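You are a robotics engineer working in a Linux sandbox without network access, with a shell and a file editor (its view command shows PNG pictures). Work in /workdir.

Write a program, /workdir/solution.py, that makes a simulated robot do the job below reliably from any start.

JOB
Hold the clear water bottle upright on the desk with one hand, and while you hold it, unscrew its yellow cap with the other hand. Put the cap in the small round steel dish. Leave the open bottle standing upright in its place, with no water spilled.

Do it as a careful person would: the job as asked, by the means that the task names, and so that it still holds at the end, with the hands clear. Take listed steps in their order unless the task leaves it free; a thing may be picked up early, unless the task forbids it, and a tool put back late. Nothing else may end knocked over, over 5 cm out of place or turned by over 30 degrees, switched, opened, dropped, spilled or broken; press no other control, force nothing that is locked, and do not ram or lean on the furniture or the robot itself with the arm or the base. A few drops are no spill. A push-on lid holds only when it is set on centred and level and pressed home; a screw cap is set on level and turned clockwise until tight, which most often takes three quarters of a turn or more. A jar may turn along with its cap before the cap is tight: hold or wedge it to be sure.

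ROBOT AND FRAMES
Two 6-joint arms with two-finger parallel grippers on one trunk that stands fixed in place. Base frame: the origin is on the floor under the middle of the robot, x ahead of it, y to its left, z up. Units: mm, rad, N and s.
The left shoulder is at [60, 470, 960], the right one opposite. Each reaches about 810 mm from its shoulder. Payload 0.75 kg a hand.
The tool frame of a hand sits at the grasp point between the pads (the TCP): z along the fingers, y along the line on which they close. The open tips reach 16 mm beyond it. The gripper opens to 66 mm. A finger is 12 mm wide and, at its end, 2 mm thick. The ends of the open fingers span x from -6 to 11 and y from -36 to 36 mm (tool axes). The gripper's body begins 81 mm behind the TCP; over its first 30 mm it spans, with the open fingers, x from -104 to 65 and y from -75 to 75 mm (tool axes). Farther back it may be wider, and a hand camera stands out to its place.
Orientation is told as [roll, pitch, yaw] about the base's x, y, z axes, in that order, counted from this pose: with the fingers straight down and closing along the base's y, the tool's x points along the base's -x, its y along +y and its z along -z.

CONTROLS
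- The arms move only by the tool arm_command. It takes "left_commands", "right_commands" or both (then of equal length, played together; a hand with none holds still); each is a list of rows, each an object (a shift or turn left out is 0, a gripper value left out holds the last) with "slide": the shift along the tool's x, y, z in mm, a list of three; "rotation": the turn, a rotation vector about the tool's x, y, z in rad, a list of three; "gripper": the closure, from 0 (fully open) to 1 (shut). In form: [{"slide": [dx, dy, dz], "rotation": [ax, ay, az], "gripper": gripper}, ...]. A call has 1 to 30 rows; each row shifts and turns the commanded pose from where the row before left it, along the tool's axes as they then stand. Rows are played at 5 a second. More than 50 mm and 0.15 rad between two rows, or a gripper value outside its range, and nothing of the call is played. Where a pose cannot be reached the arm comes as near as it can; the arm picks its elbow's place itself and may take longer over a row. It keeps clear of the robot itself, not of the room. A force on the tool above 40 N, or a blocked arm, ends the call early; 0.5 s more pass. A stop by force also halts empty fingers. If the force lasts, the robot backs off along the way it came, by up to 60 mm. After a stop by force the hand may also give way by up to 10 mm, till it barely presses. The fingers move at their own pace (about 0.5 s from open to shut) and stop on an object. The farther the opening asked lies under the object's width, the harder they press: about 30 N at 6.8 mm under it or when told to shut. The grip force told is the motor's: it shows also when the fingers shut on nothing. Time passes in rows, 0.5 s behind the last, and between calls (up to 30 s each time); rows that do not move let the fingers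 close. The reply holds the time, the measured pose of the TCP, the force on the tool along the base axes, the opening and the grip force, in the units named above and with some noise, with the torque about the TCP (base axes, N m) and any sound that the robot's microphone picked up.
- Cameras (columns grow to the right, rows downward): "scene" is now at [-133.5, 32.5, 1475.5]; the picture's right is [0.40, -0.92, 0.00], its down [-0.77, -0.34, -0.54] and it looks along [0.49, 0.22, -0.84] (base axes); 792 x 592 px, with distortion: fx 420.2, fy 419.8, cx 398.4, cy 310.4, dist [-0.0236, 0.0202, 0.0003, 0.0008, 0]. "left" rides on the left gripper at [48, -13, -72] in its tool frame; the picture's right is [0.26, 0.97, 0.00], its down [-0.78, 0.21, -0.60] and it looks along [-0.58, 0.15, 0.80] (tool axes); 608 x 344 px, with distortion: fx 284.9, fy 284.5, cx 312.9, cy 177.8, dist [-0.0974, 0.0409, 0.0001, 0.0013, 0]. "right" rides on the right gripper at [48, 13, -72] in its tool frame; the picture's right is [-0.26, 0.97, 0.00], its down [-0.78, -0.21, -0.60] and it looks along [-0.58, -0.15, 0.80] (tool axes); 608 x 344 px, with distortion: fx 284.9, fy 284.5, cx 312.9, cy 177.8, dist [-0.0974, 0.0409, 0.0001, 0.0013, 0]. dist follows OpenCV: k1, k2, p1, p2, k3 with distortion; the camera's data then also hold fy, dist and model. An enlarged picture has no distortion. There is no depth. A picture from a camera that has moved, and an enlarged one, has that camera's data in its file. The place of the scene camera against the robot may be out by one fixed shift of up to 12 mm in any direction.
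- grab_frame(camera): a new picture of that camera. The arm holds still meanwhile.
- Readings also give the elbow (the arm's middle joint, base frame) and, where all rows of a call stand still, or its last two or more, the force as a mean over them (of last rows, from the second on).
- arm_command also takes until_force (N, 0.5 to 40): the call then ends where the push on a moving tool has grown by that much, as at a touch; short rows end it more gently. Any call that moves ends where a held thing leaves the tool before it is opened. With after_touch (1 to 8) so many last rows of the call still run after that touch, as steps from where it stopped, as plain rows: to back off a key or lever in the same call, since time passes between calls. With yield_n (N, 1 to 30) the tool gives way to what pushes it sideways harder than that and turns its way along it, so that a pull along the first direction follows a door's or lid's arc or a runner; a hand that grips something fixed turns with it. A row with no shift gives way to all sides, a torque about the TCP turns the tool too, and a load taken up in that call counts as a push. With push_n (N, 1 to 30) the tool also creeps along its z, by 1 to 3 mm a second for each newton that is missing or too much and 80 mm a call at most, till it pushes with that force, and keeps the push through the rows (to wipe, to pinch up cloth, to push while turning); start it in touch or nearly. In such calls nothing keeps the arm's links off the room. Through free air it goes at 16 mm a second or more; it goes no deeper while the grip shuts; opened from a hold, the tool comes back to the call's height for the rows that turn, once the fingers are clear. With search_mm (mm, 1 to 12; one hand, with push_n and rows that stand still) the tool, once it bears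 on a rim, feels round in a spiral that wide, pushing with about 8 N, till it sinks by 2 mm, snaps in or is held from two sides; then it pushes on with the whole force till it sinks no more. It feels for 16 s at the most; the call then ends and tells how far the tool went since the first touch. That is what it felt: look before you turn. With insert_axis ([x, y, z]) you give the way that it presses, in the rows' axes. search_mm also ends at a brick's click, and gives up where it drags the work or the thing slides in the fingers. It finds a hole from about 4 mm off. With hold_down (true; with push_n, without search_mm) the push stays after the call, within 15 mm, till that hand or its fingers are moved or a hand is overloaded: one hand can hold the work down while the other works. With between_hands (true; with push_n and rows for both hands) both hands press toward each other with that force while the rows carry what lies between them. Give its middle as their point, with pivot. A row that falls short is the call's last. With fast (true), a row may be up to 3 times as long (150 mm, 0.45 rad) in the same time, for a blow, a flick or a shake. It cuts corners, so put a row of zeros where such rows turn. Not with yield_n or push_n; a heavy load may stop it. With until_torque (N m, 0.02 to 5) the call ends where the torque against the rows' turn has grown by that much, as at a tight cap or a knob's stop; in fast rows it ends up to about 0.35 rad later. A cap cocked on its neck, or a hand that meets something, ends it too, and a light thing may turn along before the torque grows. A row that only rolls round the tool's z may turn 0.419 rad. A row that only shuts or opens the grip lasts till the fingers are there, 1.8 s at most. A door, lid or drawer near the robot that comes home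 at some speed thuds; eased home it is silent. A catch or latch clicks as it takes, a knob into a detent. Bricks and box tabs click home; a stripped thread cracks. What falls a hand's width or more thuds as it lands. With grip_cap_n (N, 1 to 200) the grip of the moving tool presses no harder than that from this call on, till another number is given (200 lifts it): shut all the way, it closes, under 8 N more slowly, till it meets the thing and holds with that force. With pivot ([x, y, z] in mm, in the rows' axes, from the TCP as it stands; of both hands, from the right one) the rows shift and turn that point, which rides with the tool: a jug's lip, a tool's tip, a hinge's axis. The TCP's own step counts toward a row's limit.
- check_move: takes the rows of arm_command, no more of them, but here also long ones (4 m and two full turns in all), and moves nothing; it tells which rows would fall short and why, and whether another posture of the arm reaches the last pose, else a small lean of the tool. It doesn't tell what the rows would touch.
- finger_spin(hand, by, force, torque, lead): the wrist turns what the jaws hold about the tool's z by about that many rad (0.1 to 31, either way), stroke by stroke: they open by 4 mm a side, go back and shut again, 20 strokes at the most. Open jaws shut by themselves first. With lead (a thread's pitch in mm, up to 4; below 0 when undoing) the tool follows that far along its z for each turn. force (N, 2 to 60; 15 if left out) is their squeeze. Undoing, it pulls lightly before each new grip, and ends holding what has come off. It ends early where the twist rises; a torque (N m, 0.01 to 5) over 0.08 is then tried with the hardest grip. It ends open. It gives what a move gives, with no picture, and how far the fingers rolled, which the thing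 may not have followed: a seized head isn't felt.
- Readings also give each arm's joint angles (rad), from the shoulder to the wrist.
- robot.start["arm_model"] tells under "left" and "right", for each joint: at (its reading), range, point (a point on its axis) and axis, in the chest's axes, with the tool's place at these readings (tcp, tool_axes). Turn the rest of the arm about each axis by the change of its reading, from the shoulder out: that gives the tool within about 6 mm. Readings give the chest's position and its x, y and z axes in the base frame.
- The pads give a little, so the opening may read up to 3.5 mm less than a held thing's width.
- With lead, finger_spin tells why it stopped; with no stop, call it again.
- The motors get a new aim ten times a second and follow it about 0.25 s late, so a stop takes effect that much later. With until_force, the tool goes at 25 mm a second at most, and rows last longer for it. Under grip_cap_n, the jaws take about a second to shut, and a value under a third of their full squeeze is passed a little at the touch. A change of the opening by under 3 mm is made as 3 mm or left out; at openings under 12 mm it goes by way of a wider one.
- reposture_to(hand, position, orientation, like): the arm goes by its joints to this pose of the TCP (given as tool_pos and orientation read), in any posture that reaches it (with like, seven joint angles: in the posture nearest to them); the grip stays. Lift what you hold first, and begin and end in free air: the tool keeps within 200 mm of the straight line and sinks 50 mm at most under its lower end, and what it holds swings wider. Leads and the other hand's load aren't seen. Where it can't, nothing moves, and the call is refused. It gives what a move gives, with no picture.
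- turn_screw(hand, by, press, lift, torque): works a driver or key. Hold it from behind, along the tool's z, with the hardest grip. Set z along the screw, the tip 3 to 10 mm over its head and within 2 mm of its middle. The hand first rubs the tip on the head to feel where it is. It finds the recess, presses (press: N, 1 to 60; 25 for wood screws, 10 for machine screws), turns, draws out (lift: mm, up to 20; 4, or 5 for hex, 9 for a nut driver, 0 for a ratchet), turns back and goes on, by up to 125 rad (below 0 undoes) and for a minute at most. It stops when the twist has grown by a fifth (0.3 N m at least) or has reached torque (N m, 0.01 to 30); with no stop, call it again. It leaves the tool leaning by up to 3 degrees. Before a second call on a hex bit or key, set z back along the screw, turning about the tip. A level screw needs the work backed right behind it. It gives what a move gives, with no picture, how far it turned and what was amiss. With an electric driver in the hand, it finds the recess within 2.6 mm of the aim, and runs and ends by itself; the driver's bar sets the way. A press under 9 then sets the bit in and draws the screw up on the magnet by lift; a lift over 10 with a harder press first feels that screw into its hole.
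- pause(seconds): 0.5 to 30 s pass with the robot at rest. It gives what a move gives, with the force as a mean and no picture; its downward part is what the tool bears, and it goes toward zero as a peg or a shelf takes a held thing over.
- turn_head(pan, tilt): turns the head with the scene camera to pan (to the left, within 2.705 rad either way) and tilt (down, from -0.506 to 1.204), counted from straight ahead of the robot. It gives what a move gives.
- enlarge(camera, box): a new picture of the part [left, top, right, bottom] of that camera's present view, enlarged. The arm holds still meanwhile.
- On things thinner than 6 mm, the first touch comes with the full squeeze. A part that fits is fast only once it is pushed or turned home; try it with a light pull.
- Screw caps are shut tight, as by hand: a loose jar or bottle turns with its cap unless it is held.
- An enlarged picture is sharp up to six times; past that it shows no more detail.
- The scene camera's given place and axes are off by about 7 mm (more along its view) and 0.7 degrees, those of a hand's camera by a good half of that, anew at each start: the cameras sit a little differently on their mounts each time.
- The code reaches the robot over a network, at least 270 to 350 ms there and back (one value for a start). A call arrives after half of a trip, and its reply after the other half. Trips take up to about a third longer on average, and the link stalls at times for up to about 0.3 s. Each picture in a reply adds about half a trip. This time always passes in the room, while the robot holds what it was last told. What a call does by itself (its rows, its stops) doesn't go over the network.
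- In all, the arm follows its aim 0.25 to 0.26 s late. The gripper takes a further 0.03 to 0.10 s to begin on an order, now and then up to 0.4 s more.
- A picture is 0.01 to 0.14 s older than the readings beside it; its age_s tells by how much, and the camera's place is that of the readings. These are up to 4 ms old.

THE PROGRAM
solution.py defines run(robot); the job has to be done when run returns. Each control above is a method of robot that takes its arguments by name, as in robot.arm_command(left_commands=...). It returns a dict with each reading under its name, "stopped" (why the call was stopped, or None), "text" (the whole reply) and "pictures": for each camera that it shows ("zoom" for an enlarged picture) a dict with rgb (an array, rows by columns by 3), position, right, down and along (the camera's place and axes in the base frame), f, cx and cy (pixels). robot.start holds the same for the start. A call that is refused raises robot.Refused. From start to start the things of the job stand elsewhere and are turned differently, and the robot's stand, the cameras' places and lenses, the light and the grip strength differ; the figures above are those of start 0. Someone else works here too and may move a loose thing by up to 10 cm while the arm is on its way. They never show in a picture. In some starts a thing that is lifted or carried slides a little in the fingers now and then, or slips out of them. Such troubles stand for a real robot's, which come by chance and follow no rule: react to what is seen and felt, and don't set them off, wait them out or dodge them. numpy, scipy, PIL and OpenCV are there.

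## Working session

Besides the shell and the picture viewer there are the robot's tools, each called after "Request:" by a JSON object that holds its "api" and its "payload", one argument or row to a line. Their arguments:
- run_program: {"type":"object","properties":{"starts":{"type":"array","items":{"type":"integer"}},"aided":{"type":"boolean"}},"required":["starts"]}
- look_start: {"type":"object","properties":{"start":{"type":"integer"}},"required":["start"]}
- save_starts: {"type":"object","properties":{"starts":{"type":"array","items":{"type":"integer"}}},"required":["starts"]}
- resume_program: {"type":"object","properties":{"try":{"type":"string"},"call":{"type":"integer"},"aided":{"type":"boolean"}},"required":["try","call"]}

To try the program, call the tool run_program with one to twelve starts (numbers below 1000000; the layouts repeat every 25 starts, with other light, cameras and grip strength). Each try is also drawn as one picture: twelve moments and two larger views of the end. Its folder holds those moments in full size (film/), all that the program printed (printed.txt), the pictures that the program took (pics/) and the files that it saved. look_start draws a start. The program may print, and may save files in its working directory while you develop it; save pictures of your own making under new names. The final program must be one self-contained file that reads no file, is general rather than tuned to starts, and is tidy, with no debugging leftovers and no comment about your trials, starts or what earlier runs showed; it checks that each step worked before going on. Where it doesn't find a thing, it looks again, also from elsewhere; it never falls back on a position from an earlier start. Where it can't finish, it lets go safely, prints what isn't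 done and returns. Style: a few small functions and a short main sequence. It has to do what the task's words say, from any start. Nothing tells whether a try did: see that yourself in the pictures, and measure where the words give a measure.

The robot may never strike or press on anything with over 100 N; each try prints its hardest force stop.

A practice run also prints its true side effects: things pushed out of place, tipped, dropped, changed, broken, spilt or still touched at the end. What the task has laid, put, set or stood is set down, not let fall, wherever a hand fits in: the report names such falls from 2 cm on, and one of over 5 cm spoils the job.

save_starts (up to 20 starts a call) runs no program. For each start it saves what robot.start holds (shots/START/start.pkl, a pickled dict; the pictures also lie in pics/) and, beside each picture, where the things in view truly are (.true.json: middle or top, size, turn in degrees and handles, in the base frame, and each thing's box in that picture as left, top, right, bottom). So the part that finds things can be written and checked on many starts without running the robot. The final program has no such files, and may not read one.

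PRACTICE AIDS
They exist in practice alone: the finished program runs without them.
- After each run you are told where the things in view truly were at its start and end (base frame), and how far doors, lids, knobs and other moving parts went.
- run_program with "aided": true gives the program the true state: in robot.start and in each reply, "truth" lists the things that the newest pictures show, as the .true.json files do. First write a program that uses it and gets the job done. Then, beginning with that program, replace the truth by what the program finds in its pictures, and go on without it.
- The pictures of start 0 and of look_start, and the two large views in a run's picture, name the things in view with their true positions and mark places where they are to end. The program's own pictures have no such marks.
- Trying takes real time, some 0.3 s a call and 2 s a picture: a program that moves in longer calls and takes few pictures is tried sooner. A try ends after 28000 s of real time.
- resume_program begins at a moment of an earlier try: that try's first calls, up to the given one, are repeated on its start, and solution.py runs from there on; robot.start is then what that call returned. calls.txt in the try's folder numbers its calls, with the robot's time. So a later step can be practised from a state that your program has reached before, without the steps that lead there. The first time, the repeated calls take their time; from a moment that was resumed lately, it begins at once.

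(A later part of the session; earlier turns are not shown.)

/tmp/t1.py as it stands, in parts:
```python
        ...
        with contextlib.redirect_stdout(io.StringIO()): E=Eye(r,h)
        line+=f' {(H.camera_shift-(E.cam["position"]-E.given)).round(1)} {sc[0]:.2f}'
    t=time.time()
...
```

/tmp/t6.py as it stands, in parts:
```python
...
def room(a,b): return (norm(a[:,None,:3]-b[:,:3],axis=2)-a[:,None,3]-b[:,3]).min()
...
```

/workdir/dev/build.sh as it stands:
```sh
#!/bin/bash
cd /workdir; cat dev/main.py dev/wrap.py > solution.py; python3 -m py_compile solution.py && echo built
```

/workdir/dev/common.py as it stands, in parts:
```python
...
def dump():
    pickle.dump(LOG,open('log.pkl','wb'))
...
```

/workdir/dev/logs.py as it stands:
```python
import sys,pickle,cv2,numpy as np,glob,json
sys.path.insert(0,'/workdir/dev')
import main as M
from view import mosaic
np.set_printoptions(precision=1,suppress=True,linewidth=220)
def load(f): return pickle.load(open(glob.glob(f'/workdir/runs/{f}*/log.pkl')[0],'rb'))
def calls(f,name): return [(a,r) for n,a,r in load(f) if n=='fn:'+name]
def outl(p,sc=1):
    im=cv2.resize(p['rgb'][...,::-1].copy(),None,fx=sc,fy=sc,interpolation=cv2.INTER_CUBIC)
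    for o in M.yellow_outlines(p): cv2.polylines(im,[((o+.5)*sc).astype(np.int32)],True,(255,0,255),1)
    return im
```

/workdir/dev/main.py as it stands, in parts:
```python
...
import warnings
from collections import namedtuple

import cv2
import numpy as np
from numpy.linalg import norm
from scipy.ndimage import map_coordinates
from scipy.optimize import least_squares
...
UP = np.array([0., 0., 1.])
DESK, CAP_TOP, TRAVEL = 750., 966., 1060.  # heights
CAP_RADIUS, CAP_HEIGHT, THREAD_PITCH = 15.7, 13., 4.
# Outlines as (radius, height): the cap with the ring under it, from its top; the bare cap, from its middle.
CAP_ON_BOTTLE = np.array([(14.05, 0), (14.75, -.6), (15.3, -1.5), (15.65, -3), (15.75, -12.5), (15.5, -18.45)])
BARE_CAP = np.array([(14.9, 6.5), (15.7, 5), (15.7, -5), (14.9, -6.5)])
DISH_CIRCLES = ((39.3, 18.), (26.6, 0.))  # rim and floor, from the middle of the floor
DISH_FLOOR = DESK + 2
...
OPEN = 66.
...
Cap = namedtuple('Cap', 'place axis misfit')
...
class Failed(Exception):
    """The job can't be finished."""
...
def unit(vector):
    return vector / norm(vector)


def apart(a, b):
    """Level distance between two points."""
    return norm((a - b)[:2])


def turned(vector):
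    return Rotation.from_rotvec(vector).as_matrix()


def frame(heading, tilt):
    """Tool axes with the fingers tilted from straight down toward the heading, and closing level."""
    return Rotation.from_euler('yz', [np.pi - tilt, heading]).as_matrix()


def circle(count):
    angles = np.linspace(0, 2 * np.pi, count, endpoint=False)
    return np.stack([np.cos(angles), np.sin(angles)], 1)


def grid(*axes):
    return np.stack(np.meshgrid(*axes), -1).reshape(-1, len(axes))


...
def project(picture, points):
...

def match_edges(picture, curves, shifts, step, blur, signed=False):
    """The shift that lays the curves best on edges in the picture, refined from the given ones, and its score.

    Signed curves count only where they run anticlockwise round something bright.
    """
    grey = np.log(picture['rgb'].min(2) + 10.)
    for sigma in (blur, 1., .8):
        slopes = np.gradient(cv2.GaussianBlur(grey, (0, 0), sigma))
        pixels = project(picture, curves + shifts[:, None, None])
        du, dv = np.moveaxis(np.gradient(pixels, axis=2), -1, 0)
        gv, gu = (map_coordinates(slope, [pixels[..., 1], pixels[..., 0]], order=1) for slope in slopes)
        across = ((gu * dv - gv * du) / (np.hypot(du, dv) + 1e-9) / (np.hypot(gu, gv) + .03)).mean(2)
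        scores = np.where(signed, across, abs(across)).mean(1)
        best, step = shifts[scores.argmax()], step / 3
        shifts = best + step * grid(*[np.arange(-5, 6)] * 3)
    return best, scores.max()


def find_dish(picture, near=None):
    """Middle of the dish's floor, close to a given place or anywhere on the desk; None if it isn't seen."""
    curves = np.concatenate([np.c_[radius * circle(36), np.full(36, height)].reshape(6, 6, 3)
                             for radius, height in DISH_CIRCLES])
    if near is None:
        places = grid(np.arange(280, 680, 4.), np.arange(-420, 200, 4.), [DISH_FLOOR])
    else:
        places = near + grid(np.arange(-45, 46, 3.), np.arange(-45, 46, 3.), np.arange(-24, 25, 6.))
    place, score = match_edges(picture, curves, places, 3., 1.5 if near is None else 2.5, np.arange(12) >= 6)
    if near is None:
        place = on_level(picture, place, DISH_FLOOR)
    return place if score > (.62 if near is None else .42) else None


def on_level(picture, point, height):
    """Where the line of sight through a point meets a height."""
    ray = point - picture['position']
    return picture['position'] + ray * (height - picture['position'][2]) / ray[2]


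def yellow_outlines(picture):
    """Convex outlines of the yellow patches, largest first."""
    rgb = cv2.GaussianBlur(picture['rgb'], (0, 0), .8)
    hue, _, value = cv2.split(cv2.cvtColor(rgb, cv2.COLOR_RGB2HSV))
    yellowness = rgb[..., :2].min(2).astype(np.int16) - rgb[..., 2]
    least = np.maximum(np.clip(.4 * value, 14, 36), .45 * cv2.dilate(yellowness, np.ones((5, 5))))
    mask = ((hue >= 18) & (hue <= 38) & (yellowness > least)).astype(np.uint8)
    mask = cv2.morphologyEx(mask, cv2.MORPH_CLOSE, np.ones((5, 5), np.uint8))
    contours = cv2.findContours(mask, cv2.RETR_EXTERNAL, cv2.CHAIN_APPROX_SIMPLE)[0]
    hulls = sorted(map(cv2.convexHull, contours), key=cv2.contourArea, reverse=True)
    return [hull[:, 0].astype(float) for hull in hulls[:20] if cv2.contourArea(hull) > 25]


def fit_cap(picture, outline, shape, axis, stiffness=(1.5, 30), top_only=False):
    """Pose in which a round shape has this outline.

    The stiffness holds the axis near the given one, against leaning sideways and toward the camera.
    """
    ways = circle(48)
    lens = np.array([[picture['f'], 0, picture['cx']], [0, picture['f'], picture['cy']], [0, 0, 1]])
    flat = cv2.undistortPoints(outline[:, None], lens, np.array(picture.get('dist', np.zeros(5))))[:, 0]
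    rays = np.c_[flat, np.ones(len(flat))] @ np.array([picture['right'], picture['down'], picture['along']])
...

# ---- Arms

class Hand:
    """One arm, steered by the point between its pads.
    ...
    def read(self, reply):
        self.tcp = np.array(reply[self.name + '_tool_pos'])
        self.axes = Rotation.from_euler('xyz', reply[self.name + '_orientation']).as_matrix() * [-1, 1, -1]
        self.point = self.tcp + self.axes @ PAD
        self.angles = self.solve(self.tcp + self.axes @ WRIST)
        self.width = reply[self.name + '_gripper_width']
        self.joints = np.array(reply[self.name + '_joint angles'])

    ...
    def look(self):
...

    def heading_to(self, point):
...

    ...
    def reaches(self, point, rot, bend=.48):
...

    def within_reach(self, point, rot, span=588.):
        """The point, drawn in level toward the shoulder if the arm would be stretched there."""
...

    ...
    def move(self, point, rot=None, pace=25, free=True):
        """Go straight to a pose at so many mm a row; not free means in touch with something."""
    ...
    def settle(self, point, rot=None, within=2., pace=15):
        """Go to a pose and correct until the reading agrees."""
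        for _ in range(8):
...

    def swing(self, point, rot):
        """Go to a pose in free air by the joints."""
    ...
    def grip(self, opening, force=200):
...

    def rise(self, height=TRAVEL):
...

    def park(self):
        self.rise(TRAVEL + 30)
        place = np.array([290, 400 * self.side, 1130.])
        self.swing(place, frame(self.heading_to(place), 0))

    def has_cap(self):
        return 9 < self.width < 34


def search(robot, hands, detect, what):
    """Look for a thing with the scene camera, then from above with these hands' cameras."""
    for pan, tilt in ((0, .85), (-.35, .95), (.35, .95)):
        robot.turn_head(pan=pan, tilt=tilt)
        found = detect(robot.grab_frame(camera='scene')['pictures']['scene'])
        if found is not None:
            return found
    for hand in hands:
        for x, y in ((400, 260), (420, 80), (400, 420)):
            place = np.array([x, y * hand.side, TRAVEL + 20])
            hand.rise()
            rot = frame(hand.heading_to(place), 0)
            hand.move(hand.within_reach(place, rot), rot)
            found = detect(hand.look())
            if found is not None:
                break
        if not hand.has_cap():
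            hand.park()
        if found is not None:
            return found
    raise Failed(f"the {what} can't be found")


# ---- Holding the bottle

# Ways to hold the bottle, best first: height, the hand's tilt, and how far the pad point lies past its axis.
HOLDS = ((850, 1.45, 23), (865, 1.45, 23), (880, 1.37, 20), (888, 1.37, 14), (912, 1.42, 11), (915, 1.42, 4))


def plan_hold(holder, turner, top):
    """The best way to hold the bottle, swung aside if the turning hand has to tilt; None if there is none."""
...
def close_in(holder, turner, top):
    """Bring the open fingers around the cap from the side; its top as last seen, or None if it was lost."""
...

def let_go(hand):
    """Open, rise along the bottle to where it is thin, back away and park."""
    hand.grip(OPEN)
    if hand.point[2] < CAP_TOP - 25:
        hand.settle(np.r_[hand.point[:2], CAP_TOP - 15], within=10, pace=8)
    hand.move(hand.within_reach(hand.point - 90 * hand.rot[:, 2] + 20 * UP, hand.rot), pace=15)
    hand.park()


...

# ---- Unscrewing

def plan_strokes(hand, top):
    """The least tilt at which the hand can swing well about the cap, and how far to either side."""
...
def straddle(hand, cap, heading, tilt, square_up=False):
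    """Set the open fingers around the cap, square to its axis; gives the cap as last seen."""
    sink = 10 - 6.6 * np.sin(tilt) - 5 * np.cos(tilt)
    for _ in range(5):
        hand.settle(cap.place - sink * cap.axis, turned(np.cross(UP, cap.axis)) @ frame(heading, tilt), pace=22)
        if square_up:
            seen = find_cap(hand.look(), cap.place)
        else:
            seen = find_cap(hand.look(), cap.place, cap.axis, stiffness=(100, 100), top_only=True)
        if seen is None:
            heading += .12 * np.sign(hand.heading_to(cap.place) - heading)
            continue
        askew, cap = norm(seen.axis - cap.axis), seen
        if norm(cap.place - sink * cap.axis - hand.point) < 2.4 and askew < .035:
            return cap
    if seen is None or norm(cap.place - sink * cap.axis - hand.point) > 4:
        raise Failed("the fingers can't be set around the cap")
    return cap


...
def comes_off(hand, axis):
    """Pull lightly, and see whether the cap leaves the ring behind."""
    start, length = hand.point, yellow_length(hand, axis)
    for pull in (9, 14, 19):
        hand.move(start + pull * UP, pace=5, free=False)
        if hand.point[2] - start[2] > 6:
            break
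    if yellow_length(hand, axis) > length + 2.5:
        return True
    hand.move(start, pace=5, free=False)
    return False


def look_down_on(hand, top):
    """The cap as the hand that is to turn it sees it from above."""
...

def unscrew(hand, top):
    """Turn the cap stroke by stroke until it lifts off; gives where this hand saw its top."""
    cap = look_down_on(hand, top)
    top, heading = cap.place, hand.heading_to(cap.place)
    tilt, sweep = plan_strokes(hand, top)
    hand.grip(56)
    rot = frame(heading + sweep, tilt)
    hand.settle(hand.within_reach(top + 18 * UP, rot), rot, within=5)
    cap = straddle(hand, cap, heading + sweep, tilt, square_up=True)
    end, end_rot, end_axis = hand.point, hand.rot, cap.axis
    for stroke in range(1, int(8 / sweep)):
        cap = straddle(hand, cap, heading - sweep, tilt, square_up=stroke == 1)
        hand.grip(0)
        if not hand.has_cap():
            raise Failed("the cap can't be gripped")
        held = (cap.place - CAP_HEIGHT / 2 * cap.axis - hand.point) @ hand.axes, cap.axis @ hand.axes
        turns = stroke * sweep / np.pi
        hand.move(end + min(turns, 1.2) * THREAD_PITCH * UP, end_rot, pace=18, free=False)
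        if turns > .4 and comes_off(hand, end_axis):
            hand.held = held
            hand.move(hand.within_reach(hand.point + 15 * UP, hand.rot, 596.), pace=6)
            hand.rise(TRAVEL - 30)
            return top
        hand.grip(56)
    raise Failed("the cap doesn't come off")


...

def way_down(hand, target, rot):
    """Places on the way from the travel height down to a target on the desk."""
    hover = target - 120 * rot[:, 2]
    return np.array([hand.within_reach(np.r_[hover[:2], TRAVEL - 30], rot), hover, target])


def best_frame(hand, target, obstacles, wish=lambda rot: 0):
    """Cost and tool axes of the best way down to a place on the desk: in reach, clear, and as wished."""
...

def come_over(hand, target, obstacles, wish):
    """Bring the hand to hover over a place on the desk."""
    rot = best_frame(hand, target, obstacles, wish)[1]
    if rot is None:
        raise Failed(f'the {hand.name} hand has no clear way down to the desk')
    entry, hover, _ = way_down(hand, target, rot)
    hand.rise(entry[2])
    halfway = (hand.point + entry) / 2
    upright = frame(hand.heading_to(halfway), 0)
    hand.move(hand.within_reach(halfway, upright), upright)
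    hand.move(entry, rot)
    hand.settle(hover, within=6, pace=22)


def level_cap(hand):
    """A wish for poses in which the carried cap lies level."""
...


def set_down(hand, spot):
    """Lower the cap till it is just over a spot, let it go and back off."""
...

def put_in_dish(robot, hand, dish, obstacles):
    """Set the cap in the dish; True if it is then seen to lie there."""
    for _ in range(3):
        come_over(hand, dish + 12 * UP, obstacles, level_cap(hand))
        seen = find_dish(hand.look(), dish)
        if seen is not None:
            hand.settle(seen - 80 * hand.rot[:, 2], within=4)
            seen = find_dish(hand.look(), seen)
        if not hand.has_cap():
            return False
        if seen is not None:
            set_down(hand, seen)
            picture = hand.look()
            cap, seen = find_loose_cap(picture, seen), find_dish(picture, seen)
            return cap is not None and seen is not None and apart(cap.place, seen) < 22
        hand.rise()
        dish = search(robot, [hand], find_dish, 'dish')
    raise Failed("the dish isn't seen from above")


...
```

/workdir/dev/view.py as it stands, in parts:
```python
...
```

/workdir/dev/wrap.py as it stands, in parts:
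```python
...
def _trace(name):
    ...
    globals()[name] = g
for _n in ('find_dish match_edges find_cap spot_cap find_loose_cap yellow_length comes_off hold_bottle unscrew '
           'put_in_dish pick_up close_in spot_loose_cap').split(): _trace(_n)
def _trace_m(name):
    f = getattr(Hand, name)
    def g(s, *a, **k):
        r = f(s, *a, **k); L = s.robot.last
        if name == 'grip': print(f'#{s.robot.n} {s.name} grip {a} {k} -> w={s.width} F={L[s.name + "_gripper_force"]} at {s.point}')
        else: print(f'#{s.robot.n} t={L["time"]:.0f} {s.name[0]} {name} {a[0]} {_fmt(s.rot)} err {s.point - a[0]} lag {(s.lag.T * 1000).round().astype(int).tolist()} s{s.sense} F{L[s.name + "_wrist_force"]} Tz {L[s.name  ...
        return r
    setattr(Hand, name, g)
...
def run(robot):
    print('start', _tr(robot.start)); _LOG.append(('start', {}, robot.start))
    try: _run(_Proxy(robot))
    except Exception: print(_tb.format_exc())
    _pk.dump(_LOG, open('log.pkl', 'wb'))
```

```bash
cd /workdir && cat > /tmp/t10.py <<'EOF'
from logs import *
for s,c in ((0,'left'),(9,'left'),(19,'left'),(0,'right'),(25,'right'),(27,'scene')):
    st=pickle.load(open(f'shots/{s}/start.pkl','rb'))
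    print(s,c,M.find_dish(st['pictures'][c]),M.find_dish(st['pictures']['scene']))
T={}
for s in range(25):
    for c in ('scene','left','right'):
      for ss in (s,s+25):
        if ss<40:
          for t in json.load(open(f'shots/{ss}/pics/000_{c}.true.json'))['things']:
            if t['name']=='steel screw dish': T[s]=t['centre'][:2]
print(T)
EOF
dev/py /tmp/t10.py; sed -i 's/(.62 if near is None else .42)/(.62 if near is None else .47)/' dev/main.py; sed -i "s/line+=f' {(H.camera/line+=f' {(H.camera/" /tmp/t1.py; python3 /tmp/t1.py | head -14
```

```text
0 left [ 486.1 -117.1  752. ] [ 463.4 -178.2  752. ]
9 left [462.3 -90.1 752. ] [ 468.7 -139.2  752. ]
19 left [ 453.4 -135.8  752. ] [ 468.  -169.8  752. ]
0 right [ 525.  -182.6  752. ] [ 463.4 -178.2  752. ]
25 right [ 531.4 -181.1  752. ] [ 467.9 -170.5  752. ]
27 scene [ 524.4 -120.7  752. ] [ 524.4 -120.7  752. ]
{0: [480.0, -180.0], 1: [480.0, -180.0], 3: [530.0, -180.0], 4: [480.0, -230.0], 5: [480.0, -130.0], 6: [530.0, -180.0], 7: [480.0, -180.0], 8: [480.0, -180.0], 9: [480.0, -130.0], 10: [480.0, -130.0], 11: [530.0, -230.0], 12: [480.0, -130.0], 13: [480.0, -180.0], 14: [480.0, -130.0], 15: [480.0, -180.0], 16: [480.0, -180.0], 17: [480.0, -230.0], 18: [430.0, -180.0], 19: [480.0, -180.0], 20: [530.0, -130.0], 21: [480.0, -180.0], 22: [480.0, -180.0], 23: [480.0, -130.0], 24: [480.0, -130.0]}
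 0 [-0.1  0.   0.1] 0.70 [ 0. -0.  0.] 0.63 dish 0.86 [-17.   2.] cap [-10.  -0.] 0.57 0.2 0.1
 1 [-0.1  0.   0.1] 0.69 [-0.2  0.   0.4] 0.61 dish 0.81 [-24.   6.] cap [-20.   2.] 0.61 0.2 0.1
 2 [ 0.1 -0.  -0.1] 0.68 [ 0.  -0.1 -0. ] 0.64 dish 0.84 [ 507.97  -136.236  752.   ] False cap [-25.  -7.] 2.68 0.2 0.4
 3 [ 0.2 -0.1 -0.7] 0.72 [-0.   0.   0.1] 0.66 dish 0.88 [-11.   5.] cap [-11.   2.] 0.68 0.2 0.1
 4 [ 0.  -0.1 -0.2] 0.81 [ 0.1  0.1 -0.4] 0.66 dish 0.49 None True cap [-21.  16.] 0.44 0.2 0.0
 5 [-0.1  0.   0.3] 0.74 [ 0.1  0.  -0.4] 0.62 dish 0.81 [ 6. -7.] cap [ 3. -5.] 0.58 0.2 0.1
 6 [-0.  -0.1 -0.1] 0.63 [ 0.1  0.  -0.6] 0.59 dish 0.87 [-9. 15.] cap [-7. 14.] 0.42 0.2 0.1
 7 [ 0.  -0.  -0.3] 0.74 [-0.   0.1 -0. ] 0.69 dish 0.85 [-11.  -4.] cap [-12.  -4.] 0.81 0.2 0.1
 8 [-0.2  0.1  1. ] 0.73 [-0.  -0.1  0.1] 0.62 dish 0.82 [ 2. -1.] cap [-1. -1.] 0.70 0.2 0.1
 9 [ 0.1 -0.1 -0.3] 0.63 [-0.1  0.1  0. ] 0.61 dish 0.84 [-11.  -9.] cap [-11. -14.] 0.78 0.2 0.1
10 [ 0.1  0.  -0.4] 0.69 [-0.1 -0.1  0.5] 0.66 dish 0.83 [4. 0.] cap [ 7. -0.] 0.75 0.2 0.2
11 [ 0.  -0.1 -0.3] 0.65 [-0.1  0.   0.3] 0.59 dish 0.83 [ 1. 10.] cap [-1. 11.] 0.61 0.2 0.1
12 [-0.1  0.   0.2] 0.70 [-0. -0.  0.] 0.66 dish 0.79 [-28.  -4.] cap [-26.  -7.] 0.89 0.2 0.1
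13 [-0.1 -0.   0.2] 0.74 [ 0.1 -0.1 -0.3] 0.60 dish 0.84 [-13.  -5.] cap [-11.  -7.] 0.46 0.2 0.1
```

```bash
cd /workdir && cp dev/main.py dev/main_v13.py && python3 - <<'EOF'
s=open('dev/main.py').read()
def sub(a,b,new,incl=False):
    global s
    i=s.index(a); j=s.index(b,i) if b else len(s)
    s=s[:i]+new+s[j:]
s=s.replace("from collections import namedtuple\n","from collections import namedtuple\nfrom types import SimpleNamespace\n")
s=s.replace("from scipy.ndimage import","from scipy.linalg import null_space\nfrom scipy.ndimage import")
sub("CAP_RADIUS, CAP_HEIGHT","DISH_CIRCLES",'''CAP_RADIUS, CAP_HEIGHT, THREAD_PITCH = 15.7, 13., 4.
# Outline of the cap with the ring under it, as (radius, height from its top).
CAP_SHAPE = np.array([(14.05, 0), (14.75, -.6), (15.3, -1.5), (15.65, -3), (15.75, -12.5), (15.5, -18.45)])
''')
s=s.replace("np.arange(-45, 46, 3.), np.arange(-45, 46, 3.)","np.arange(-60, 61, 3.), np.arange(-60, 61, 3.)")
s=s.replace("(hue <= 38)","(hue <= 44)")
s=s.replace('''def match_edges(''','''def rays_through(picture, pixels):
    lens = np.array([[picture['f'], 0, picture['cx']], [0, picture['f'], picture['cy']], [0, 0, 1]])
    flat = cv2.undistortPoints(pixels[:, None], lens, np.array(picture.get('dist', np.zeros(5))))[:, 0]
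    rays = np.c_[flat, np.ones(len(flat))] @ np.array([picture['right'], picture['down'], picture['along']])
    return rays / norm(rays, axis=1, keepdims=True)


def match_edges(''',1)
sub("def fit_cap(","# ---- Arms",'''def fit_cap(picture, outline, axis=UP, stiffness=(1.5, 30), top_only=False):
    """Pose in which the cap on the bottle has this outline.

    The stiffness holds the axis near the given one, against leaning sideways and toward the camera.
    """
    ways, rays = circle(48), rays_through(picture, outline)
    distance = 2.2 * CAP_RADIUS / norm(rays[:, None] - rays, axis=2).max()
    guess = picture['position'] + distance * unit(rays.mean(0)) - axis * CAP_SHAPE[-1, 1] / 2
    sideways = unit(np.cross(axis, rays.mean(0)))
    leans = np.array([sideways, np.cross(axis, sideways)])
    body = (CAP_SHAPE[:, 1, None, None] * axis + CAP_SHAPE[:, 0, None, None] * (ways @ leans)).reshape(-1, 3)
    footward = unit(project(picture, guess - axis) - project(picture, guess))
    used = ways[ways @ footward < .55] if top_only else ways
    seen = (outline @ used.T).max(0)

    def misfit(pose):
        spin = turned(np.cross(axis, pose[3:] @ leans))
        extent = (project(picture, pose[:3] + body @ spin.T) @ used.T).max(0)
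        return np.r_[(extent - seen) * distance / picture['f'], pose[3:] * stiffness]

    pose = np.r_[guess, 0, 0]
    for loss, scale in (('soft_l1', 1.), ('cauchy', .1 + distance / 1500)):
        fit = least_squares(misfit, pose, x_scale=[1, 1, 1, .03, .03], loss=loss, f_scale=scale, max_nfev=20)
        pose = fit.x
    return Cap(pose[:3], unit(axis + pose[3:] @ leans), np.percentile(np.abs(fit.fun[:-2]), 75))


def find_cap(picture, near, **how):
    """The cap on the bottle, close to a given place; None if it isn't seen."""
    caps = [fit_cap(picture, outline, **how) for outline in yellow_outlines(picture)[:4]]
    caps = [cap for cap in caps if cap.misfit < 1 and apart(cap.place, near) < 140 and abs((cap.place - near)[2]) < 45]
    return min(caps, key=lambda cap: cap.misfit, default=None)


def size_error(picture, point, height):
    """How badly a point that was placed by its seen size fits a height over the working part of the desk."""
    place = on_level(picture, point, height)
    if not (260 < place[0] < 720 and abs(place[1]) < 650):
        return np.inf
    return abs(np.log(norm(point - picture['position']) / norm(place - picture['position'])))


def spot_bottle(picture):
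    """The top of the bottle's cap, anywhere on the desk; None if it isn't seen."""
    caps = [fit_cap(picture, outline, stiffness=(15, 15)) for outline in yellow_outlines(picture)]
    caps = [cap for cap in caps if cap.misfit < 2.5 and size_error(picture, cap.place, CAP_TOP) < .25]
    best = min(caps, key=lambda cap: cap.misfit + 5 * size_error(picture, cap.place, CAP_TOP), default=None)
    return best and on_level(picture, best.place, CAP_TOP)


def loose_caps(picture):
    """For each yellow patch, the middle of a cap as wide. Its shape doesn't count, as glare may whiten the top."""
    for outline in yellow_outlines(picture):
        rays = rays_through(picture, outline)
        ahead = unit(rays.mean(0))
        across = null_space([ahead])
        centre, radius = cv2.minEnclosingCircle(np.float32(picture['f'] * rays @ across / (rays @ ahead)[:, None]))
        yield picture['position'] + (picture['f'] * ahead + across @ centre) * (CAP_RADIUS + .4) / (radius + .3)


def find_loose_cap(picture, near):
    """The middle of the cap that lies close to a given place; None if it isn't seen."""
    caps = [cap for cap in loose_caps(picture) if apart(cap, near) < 110 and abs((cap - near)[2]) < 35]
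    return min(caps, key=lambda cap: norm(cap - near), default=None)


def is_in_dish(picture, near):
    """Whether the dish is seen close to a given place, with the cap in it."""
    dish = find_dish(picture, near)
    return dish is not None and any(apart(on_level(picture, cap, dish[2] + 8), dish) < 27
                                    for cap in loose_caps(picture))


def is_ring(picture, patch, bottle):
    """Whether a yellow patch lies where the ring on the open bottle's neck should be."""
    return apart(on_level(picture, patch, CAP_TOP - 16), bottle) < 45


def spot_loose_cap(picture, bottle):
    """The cap lying anywhere on the desk and whether it is in the dish; None if it isn't seen."""
    caps = [cap for cap in loose_caps(picture)
            if size_error(picture, cap, DESK + 8) < .3 and not is_ring(picture, cap, bottle)]
    if not caps:
        return None
    cap = on_level(picture, min(caps, key=lambda cap: apart(cap, bottle)), DESK + 8)
    return cap, is_in_dish(picture, cap)


def is_bare(picture, spot, up_to):
    """Whether the picture shows nothing but plain desk around a spot, and from there on up to some x."""
    grey = np.log(cv2.GaussianBlur(picture['rgb'].mean(2), (0, 0), 1) + 10)
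    area = spot + grid(np.arange(-50, max(up_to - spot[0], 35), 2.), np.arange(-35, 36, 2.), [0])
    return map_coordinates(np.hypot(*np.gradient(grey)), project(picture, area).T[::-1], order=1, cval=1).max() < .07


''')
s=s.replace("find_cap(hand.look(), cap.place, cap.axis, stiffness","find_cap(hand.look(), cap.place, axis=cap.axis, stiffness")
sub("    def park(self):","# ---- Holding the bottle",'''    def park(self):
        place = np.array([290, 400 * self.side, 1130.])
        if norm(self.point - place) > 25:
            self.rise(TRAVEL + 30)
            self.swing(place, frame(self.heading_to(place), 0))

    def grips_cap(self):
        return 9 < self.width < 34

    def carries(self):
        return self.held is not None and self.grips_cap()


def search(robot, hands, detect, what):
    """Look for a thing with the scene camera, then from above with these hands' cameras."""
    for pan, tilt in ((0, .85), (-.35, .95), (.35, .95)):
        robot.turn_head(pan=pan, tilt=tilt)
        found = detect(robot.grab_frame(camera='scene')['pictures']['scene'])
        if found is not None:
            return found
    for hand in hands:
        for x, y in ((400, 260), (420, 80), (400, 420)):
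            place = np.array([x, y * hand.side, TRAVEL + 20])
            hand.rise()
            rot = frame(hand.heading_to(place), 0)
            hand.move(hand.within_reach(place, rot), rot)
            found = detect(hand.look())
            if found is not None:
                break
        if not hand.carries():
            hand.park()
        if found is not None:
            return found
    raise Failed(f"the {what} can't be found")


''')
sub("def let_go(hand):","# ---- Unscrewing",'''def let_go(job):
    """Open the hand that holds the bottle, rise to where the bottle is thin, back away and park."""
    hand, job.holder = job.holder, None
    hand.grip(OPEN)
    hand.settle(np.r_[hand.point[:2], CAP_TOP - 15], within=10, pace=8)
    hand.move(hand.within_reach(hand.point - 90 * hand.rot[:, 2] + 20 * UP, hand.rot), pace=15)
    hand.park()


def hold_bottle(job):
    """Grip the bottle with one hand; gives the other one, which is the right hand wherever that can turn the cap."""
    left, right = job.left, job.right
    for _ in range(4):
        top = search(job.robot, (left, right), spot_bottle, 'bottle')
        to_left, to_right = apart(top, left.shoulder), apart(top, right.shoulder)
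        holder, turner = (left, right) if to_right < max(to_left, 685) and to_left > 465 else (right, left)
        if plan_hold(holder, turner, top) is None:
            raise Failed('the bottle is out of reach')
        top = close_in(holder, turner, top)
        if top is None or plan_hold(holder, turner, top) is None:
            holder.park()
            continue
        drop, _, depth = plan_hold(holder, turner, top)
        place = top - drop * UP + depth * holder.rot[:, 2] * [1, 1, 0]
        job.holder, job.bottle = holder, top
        holder.settle(np.r_[place[:2], top[2] - 35], pace=8)
        holder.settle(place, within=4, pace=6)
        holder.grip(0, force=20)
        if holder.width > 40:
            return turner
        let_go(job)
    raise Failed("the bottle can't be gripped")


''')
s=s.replace("for pull in (9, 14, 19):","for pull in (9, 13):")
sub("def unscrew(hand, top):","def way_down(",'''def unscrew(job, hand):
    """Turn the cap stroke by stroke until it lifts off."""
    cap = look_down_on(hand, job.bottle)
    job.bottle, heading = cap.place, hand.heading_to(cap.place)
    tilt, sweep = plan_strokes(hand, cap.place)
    hand.grip(56)
    rot = frame(heading + sweep, tilt)
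    hand.settle(hand.within_reach(cap.place + 18 * UP, rot), rot, within=5)
    cap = straddle(hand, cap, heading + sweep, tilt, square_up=True)
    end, end_rot, end_axis = hand.point, hand.rot, cap.axis
    for stroke in range(1, int(8 / sweep)):
        cap = straddle(hand, cap, heading - sweep, tilt, square_up=stroke == 1)
        hand.grip(0)
        if not hand.grips_cap():
            raise Failed("the cap can't be gripped")
        held = (cap.place - CAP_HEIGHT / 2 * cap.axis - hand.point) @ hand.axes, cap.axis @ hand.axes
        turns = stroke * sweep / np.pi
        hand.move(end + min(turns, 1.2) * THREAD_PITCH * UP, end_rot, pace=18, free=False)
        if turns > .5 and comes_off(hand, end_axis):
            hand.held = held
            hand.move(hand.within_reach(hand.point + 15 * UP, hand.rot, 596.), pace=6)
            hand.rise(TRAVEL - 30)
            return
        hand.grip(56)
    raise Failed("the cap doesn't come off")


# ---- Bringing the cap to the dish

def obstacles_of(job, dish_size=0):
    """Balls (x, y, z, radius) round the bottle, the hand that holds it and, if a size is given, the dish."""
    balls = [(*job.bottle[:2], z, 34 if z < 910 else 22) for z in np.arange(DESK + 10, CAP_TOP, 20)]
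    if job.holder:
        balls += list(job.holder.balls(job.holder.point, job.holder.rot))
    if dish_size:
        balls.append((*job.dish, dish_size))
    return np.array(balls)


''')
sub("def put_in_dish(",None,'''def put_in_dish(job, hand):
    """Set the carried cap in the dish; True if it is then seen to lie there."""
    for _ in range(3):
        come_over(hand, job.dish + 12 * UP, obstacles_of(job), level_cap(hand))
        seen = find_dish(hand.look(), job.dish)
        if seen is not None:
            hand.settle(seen - 80 * hand.rot[:, 2], within=4)
            seen = find_dish(hand.look(), seen)
        if not hand.carries():
            return False
        if seen is not None:
            job.dish = seen
            set_down(hand, seen)
            return is_in_dish(hand.look(), seen)
        hand.rise()
        job.dish = search(job.robot, [hand], find_dish, 'dish')
    raise Failed("the dish isn't seen from above")


def lay_down(job, hand, takers):
    """Set the carried cap on a bare spot of the desk that these hands all get down to; gives the spot."""
    obstacles, on_desk = obstacles_of(job, 42), min(job.bottle[0], job.dish[0])
    job.robot.turn_head(pan=0, tilt=.85)
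    picture = job.robot.grab_frame(camera='scene')['pictures']['scene']
    spots = grid(on_desk + np.array([-60, -30, 0, 30]), np.arange(-120, 121, 30), [DESK])
    costs = [sum(best_frame(taker, spot + 10 * UP, obstacles)[0] for taker in takers)
             + (0 if is_bare(picture, spot, on_desk) else 5 if spot[0] >= on_desk else np.inf) for spot in spots]
    spot = spots[np.argmin(costs)] + (job.bottle[2] - CAP_TOP) * UP
    come_over(hand, spot + 10 * UP, obstacles, level_cap(hand))
    if not hand.carries():
        return None
    set_down(hand, spot)
    return spot + CAP_HEIGHT / 2 * UP


def pick_up(job, cap):
    """Take the cap from the desk, with the right hand if that gets at it."""
    obstacles = obstacles_of(job, 20)
    hand = job.right if best_frame(job.right, cap, obstacles)[0] < 6 else job.left
    hand.grip(52)
    come_over(hand, cap, obstacles)
    for back in (55, 22, 0):
        cap = find_loose_cap(hand.look(), cap)
        if cap is None or not hand.reaches(cap, hand.rot, .4):
            return
        if back:
            hand.settle(cap + 3 * UP - back * hand.rot[:, 2], within=2 + back / 25)
    hand.move(cap + 3 * UP, pace=6, free=False)
    hand.grip(0)
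    hand.held = (cap - hand.point) @ hand.axes, UP @ hand.axes
    hand.move(hand.point + 25 * UP, pace=8)
    hand.move(cap - 120 * hand.rot[:, 2])


def bring_to_dish(job):
    """Bring the cap to the dish from wherever it is. The left hand passes it to the right by way of the desk."""
    left, right, laid = job.left, job.right, None
    for _ in range(9):
        if right.carries():
            if put_in_dish(job, right):
                return
            continue
        clear_hands(job)
        if left.carries():
            laid = lay_down(job, left, (left, right))
        elif laid is not None:
            pick_up(job, laid)
            laid = None
        else:
            cap, in_dish = search(job.robot, (right, left), lambda picture: spot_loose_cap(picture, job.bottle), 'cap')
            if in_dish:
                return
            pick_up(job, cap)
    raise Failed("the cap can't be brought to the dish")


# ---- The job

def clear_hands(job):
    """Let go of the bottle and park the hands; one that carries the cap only makes room."""
    for hand in (job.left, job.right):
        if hand is job.holder:
            continue
        if not hand.carries():
            hand.park()
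        elif job.holder:
            aside = np.array([job.bottle[0], job.bottle[1] + 170 * hand.side, TRAVEL])
            hand.move(hand.within_reach(aside, hand.rot))
    if job.holder:
        let_go(job)


def check_bottle(job):
    """See that the open bottle stands in its place, by the ring on its neck."""
    def spot_ring(picture):
        return any(is_ring(picture, patch, job.bottle) for patch in loose_caps(picture)) or None

    search(job.robot, [job.left], spot_ring, 'open bottle, upright in its place,')


def give_up(job):
    """Lay the cap down or leave it where it is, and get the hands clear."""
    for hand in (job.left, job.right):
        with suppress(Failed, job.robot.Refused):
            if hand.carries():
                lay_down(job, hand, [hand])
            elif hand is not job.holder:
                hand.grip(OPEN)
    with suppress(Failed, job.robot.Refused):
        clear_hands(job)


def run(robot):
    job = SimpleNamespace(robot=robot, left=Hand(robot, 'left'), right=Hand(robot, 'right'), holder=None)
    try:
        clear_hands(job)
        job.dish = search(robot, [job.right], find_dish, 'dish')
        turner = hold_bottle(job)
        unscrew(job, turner)
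        bring_to_dish(job)
        clear_hands(job)
        check_bottle(job)
    except (Failed, robot.Refused) as reason:
        print(f'Not done: {reason}.')
        give_up(job)
''')
s=s.replace("from collections import namedtuple\n","from collections import namedtuple\nfrom contextlib import suppress\n")
s=s.replace("def come_over(hand, target, obstacles, wish):","def come_over(hand, target, obstacles, wish=lambda rot: 0):")
open('dev/main.py','w').write(s)
s=open('dev/wrap.py').read()
i=s.index("for _n in ('find_dish"); j=s.index("def _trace_m")
s=s[:i]+"for _n in ('find_dish match_edges find_cap spot_bottle find_loose_cap yellow_length comes_off hold_bottle unscrew '\n           'put_in_dish pick_up close_in spot_loose_cap is_in_dish lay_down check_bottle').split(): _trace(_n)\n"+s[j:]
s=s.replace("    _pk.dump(_LOG","    print('.\\n'*0+'END '+'='*1500)\n    _pk.dump(_LOG")
open('dev/wrap.py','w').write(s)
EOF
grep -n "has_cap\|BARE_CAP\|CAP_ON_BOTTLE\|bottle_balls" dev/main.py; python3 -m pyflakes dev/main.py 2>&1 | head
cat > /tmp/t8.py <<'EOF'
from logs import *
for a,r in calls('013_start2','spot_loose_cap'): print(M.spot_loose_cap(a[0],np.array([420,160,966.])), [M.is_ring(a[0],c,np.array([420,160,966.])) for c in M.loose_caps(a[0])].count(True))
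for f in ('013_start2','013_start5','012_start6'):
    for a,r in calls(f,'find_loose_cap'): print(f,M.find_loose_cap(a[0],a[1]),None if r is None else r[0],M.is_in_dish(a[0],a[1]))
p=calls('013_start2','spot_loose_cap')[0][0][0]
for x in range(330,560,30): print(x,''.join('.#'[1-M.is_bare(p,np.array([x,y,750.]),480)] for y in range(300,-300,-15)))
res=[]
for s in range(40):
    st=pickle.load(open(f'shots/{s}/start.pkl','rb')); p=st['pictures']['scene']
    T={t['name']:t for t in json.load(open(f'shots/{s}/pics/000_scene.true.json'))['things']}
    c=M.spot_bottle(p); res.append(-1 if c is None else M.apart(c,np.array(T['water bottle']['centre'])))
    r=M.spot_loose_cap(p,np.array(T['water bottle']['centre']))
    if r: print('false loose',s,r)
print(np.array(res))
EOF
dev/py /tmp/t8.py
```

```text
python3.13: No module named pyflakes
(array([401.2, -19.8, 758. ]), False) 0
(array([401.2, -19.8, 758. ]), False) 0
(array([404.2, -15. , 758. ]), False) 1
(array([403.9, -24.5, 758. ]), False) 0
(array([423.1, -14.8, 758. ]), False) 0
013_start2 None None False
013_start2 [425.5 -19.9 762.9] [428.3 -15.8 752.4] False
013_start2 [426.3 -20.6 759.5] [428.2 -17.8 753.4] False
013_start2 [426.4 -20.8 757.9] [428.1 -18.2 753.6] False
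013_start2 [ 531.8 -128.9  761.4] [ 534.5 -127.6  750. ] True
013_start5 [ 471.3 -136.5  763.7] [ 475.6 -133.7  752.3] True
012_start6 [ 537.1 -178.1  752.8] None True
330 ########################################
360 ########################################
390 ########################################
420 ...###########....################......
450 ...###########....################......
480 ..############.....################.....
510 ..###########...........###########.....
540 ..###########...........###########.....
[10.1 19.7 25.5 11.6 26.7  5.4 15.5 12.1  1.3 17.6  6.5 10.6 27.3 13.  21.8  4.4  7.7  8.7 16.7 18.5 10.6 15.3 25.   3.3  4.5 13.8  0.9 10.   5.1 12.7 15.4 11.6 10.8 12.5 10.1  7.7  6.6 14.8 19.7 15.8]
```

```bash
cd /workdir && sed -i 's/(CAP_RADIUS + .4) \/ (radius + .3)/(CAP_RADIUS + 1) \/ (radius + .3)/' dev/main.py; cat > /tmp/t8.py <<'EOF'
from logs import *
p=calls('013_start2','spot_loose_cap')[0][0][0]
rgb=cv2.GaussianBlur(p['rgb'],(0,0),.8); h,s,v=cv2.split(cv2.cvtColor(rgb,cv2.COLOR_RGB2HSV)); y=rgb[...,:2].min(2).astype(int)-rgb[...,2]
print(y[284:304,293:316]); print(h[290:303,293:316])
print([(round(cv2.contourArea(o.astype(np.float32))),o.mean(0).round()) for o in M.yellow_outlines(p)])
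EOF
dev/py /tmp/t8.py
```

```text
[[-35 -34 -34 -34 -34 -32 -31 -29 -27 -25 -25 -26 -26 -25 -23 -22 -23 -28 -32 -35 -35 -37 -38]
 [-36 -35 -34 -32 -31 -29 -28 -26 -22 -18 -17 -18 -18 -16 -13 -10 -13 -21 -29 -33 -37 -38 -38]
 [-36 -35 -32 -30 -26 -24 -22 -17  -9  -1   3   2   2   3   5   5   0 -11 -22 -30 -36 -37 -38]
 [-36 -34 -31 -27 -23 -19 -13  -1  13  24  28  28  27  27  26  23  14   1 -10 -21 -30 -36 -38]
 [-36 -34 -30 -25 -18 -10   2  16  30  38  39  37  35  35  35  32  25  14   4  -7 -21 -31 -37]
 [-36 -34 -30 -23 -12   1  15  25  29  29  25  20  17  16  19  23  22  18  15   7  -8 -25 -34]
 [-35 -32 -25 -16  -5   8  16  18  12   5  -1  -7  -9 -10  -6   1   7  12  17  17   3 -16 -31]
 [-32 -25 -15  -7   1   7   7   2  -6 -15 -21 -24 -26 -28 -24 -16  -7   4  14  19   9 -11 -29]
 [-29 -16  -1   7   6   2  -2  -8 -15 -24 -29 -31 -33 -34 -31 -23 -14  -2  12  20  13  -8 -28]
 [-27  -9  11  18  11   1  -6  -9 -16 -24 -31 -33 -35 -36 -34 -26 -16  -3  13  24  17  -6 -27]
 [-25  -5  16  24  15   2  -6 -10 -16 -26 -32 -35 -36 -37 -34 -26 -14   2  19  29  17  -7 -27]
 [-27  -8  14  24  16   4  -5 -11 -18 -27 -33 -35 -35 -34 -30 -21  -6  13  29  32  15 -11 -30]
 [-29 -14   8  22  21  10   1  -7 -13 -21 -27 -27 -27 -25 -18  -7  10  28  37  29   6 -19 -34]
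 [-32 -19   1  19  26  23  16  10   4  -2  -7  -8  -7  -3   4  18  32  40  35  18  -6 -26 -37]
 [-32 -24  -9  12  26  34  36  34  30  27  26  26  27  30  35  42  45  39  22   0 -19 -31 -38]
 [-34 -30 -20  -3  15  31  42  50  52  55  56  57  57  54  51  46  36  20  -1 -18 -30 -35 -38]
 [-35 -33 -29 -19  -4  12  27  40  50  56  60  60  57  49  38  26  11  -5 -21 -31 -37 -38 -38]
 [-35 -35 -34 -29 -22 -11   0  11  22  30  34  32  27  19   9  -3 -13 -23 -32 -38 -41 -41 -39]
 [-36 -37 -36 -34 -31 -27 -23 -16  -9  -2   0  -2  -6 -11 -18 -23 -28 -33 -37 -40 -43 -42 -40]
 [-38 -38 -37 -35 -33 -34 -35 -33 -28 -23 -21 -24 -26 -30 -33 -35 -37 -38 -40 -42 -45 -44 -42]]
[[101 100  96  88  71  46  39  38  43  51  62  73  76  78  71  58  50  47  45  46  56  82  98]
 [101  96  85  73  58  46  45  55  74  88  94  98  98 100  98  90  74  53  46  45  51  75  95]
 [ 98  85  62  50  49  55  67  82  90  98  99 101 101 101 102  98  88  64  46  43  48  71  94]
 [ 96  74  48  42  44  57  78  85  94  98 100 100 100 102 101  98  90  66  46  42  45  69  93]
 [ 94  68  45  41  43  55  78  87  94  98 100 100 101 101 101  97  82  57  44  41  45  71  94]
 [ 96  71  47  42  44  53  74  85  93  99 100 100 100 100  98  90  69  48  41  40  45  77  97]
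 [ 97  80  51  44  43  48  58  75  84  91  94  94  94  92  85  70  50  42  39  40  51  89  99]
 [ 99  87  59  45  42  42  45  48  54  63  70  70  70  64  55  46  41  38  38  43  71  96 101]
 [101  95  74  48  43  40  39  40  40  42  43  43  42  41  39  38  37  37  40  60  93 101 102]
 [101 100  90  65  46  41  38  37  37  36  36  36  36  35  36  36  37  41  62  93 101 102 102]
 [101 101  98  87  66  48  41  38  36  35  34  34  34  35  36  39  46  70  94 101 103 103 103]
 [101 101 100  98  93  79  60  47  41  38  36  37  37  40  47  66  84  95 100 102 103 104 103]
 [102 101 101 101 101 100  98  92  79  65  60  65  74  84  92  97  99 101 101 102 103 103 103]]
[(1398, array([246., 428.])), (1378, array([ 56., 439.])), (438, array([426., 438.])), (340, array([279., 431.])), (272, array([470., 439.])), (224, array([  6., 419.])), (122, array([577., 166.])), (79, array([207., 426.])), (78, array([297., 135.])), (76, array([407., 431.])), (60, array([406., 358.])), (57, array([ 99., 420.])), (56, array([  3., 467.])), (44, array([453., 435.])), (42, array([117., 426.])), (31, array([378., 438.]))]
```

```bash
cd /workdir && sed -i "s/'='\*1500/'='*2600/" dev/wrap.py && dev/build.sh
```

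```text
built
```

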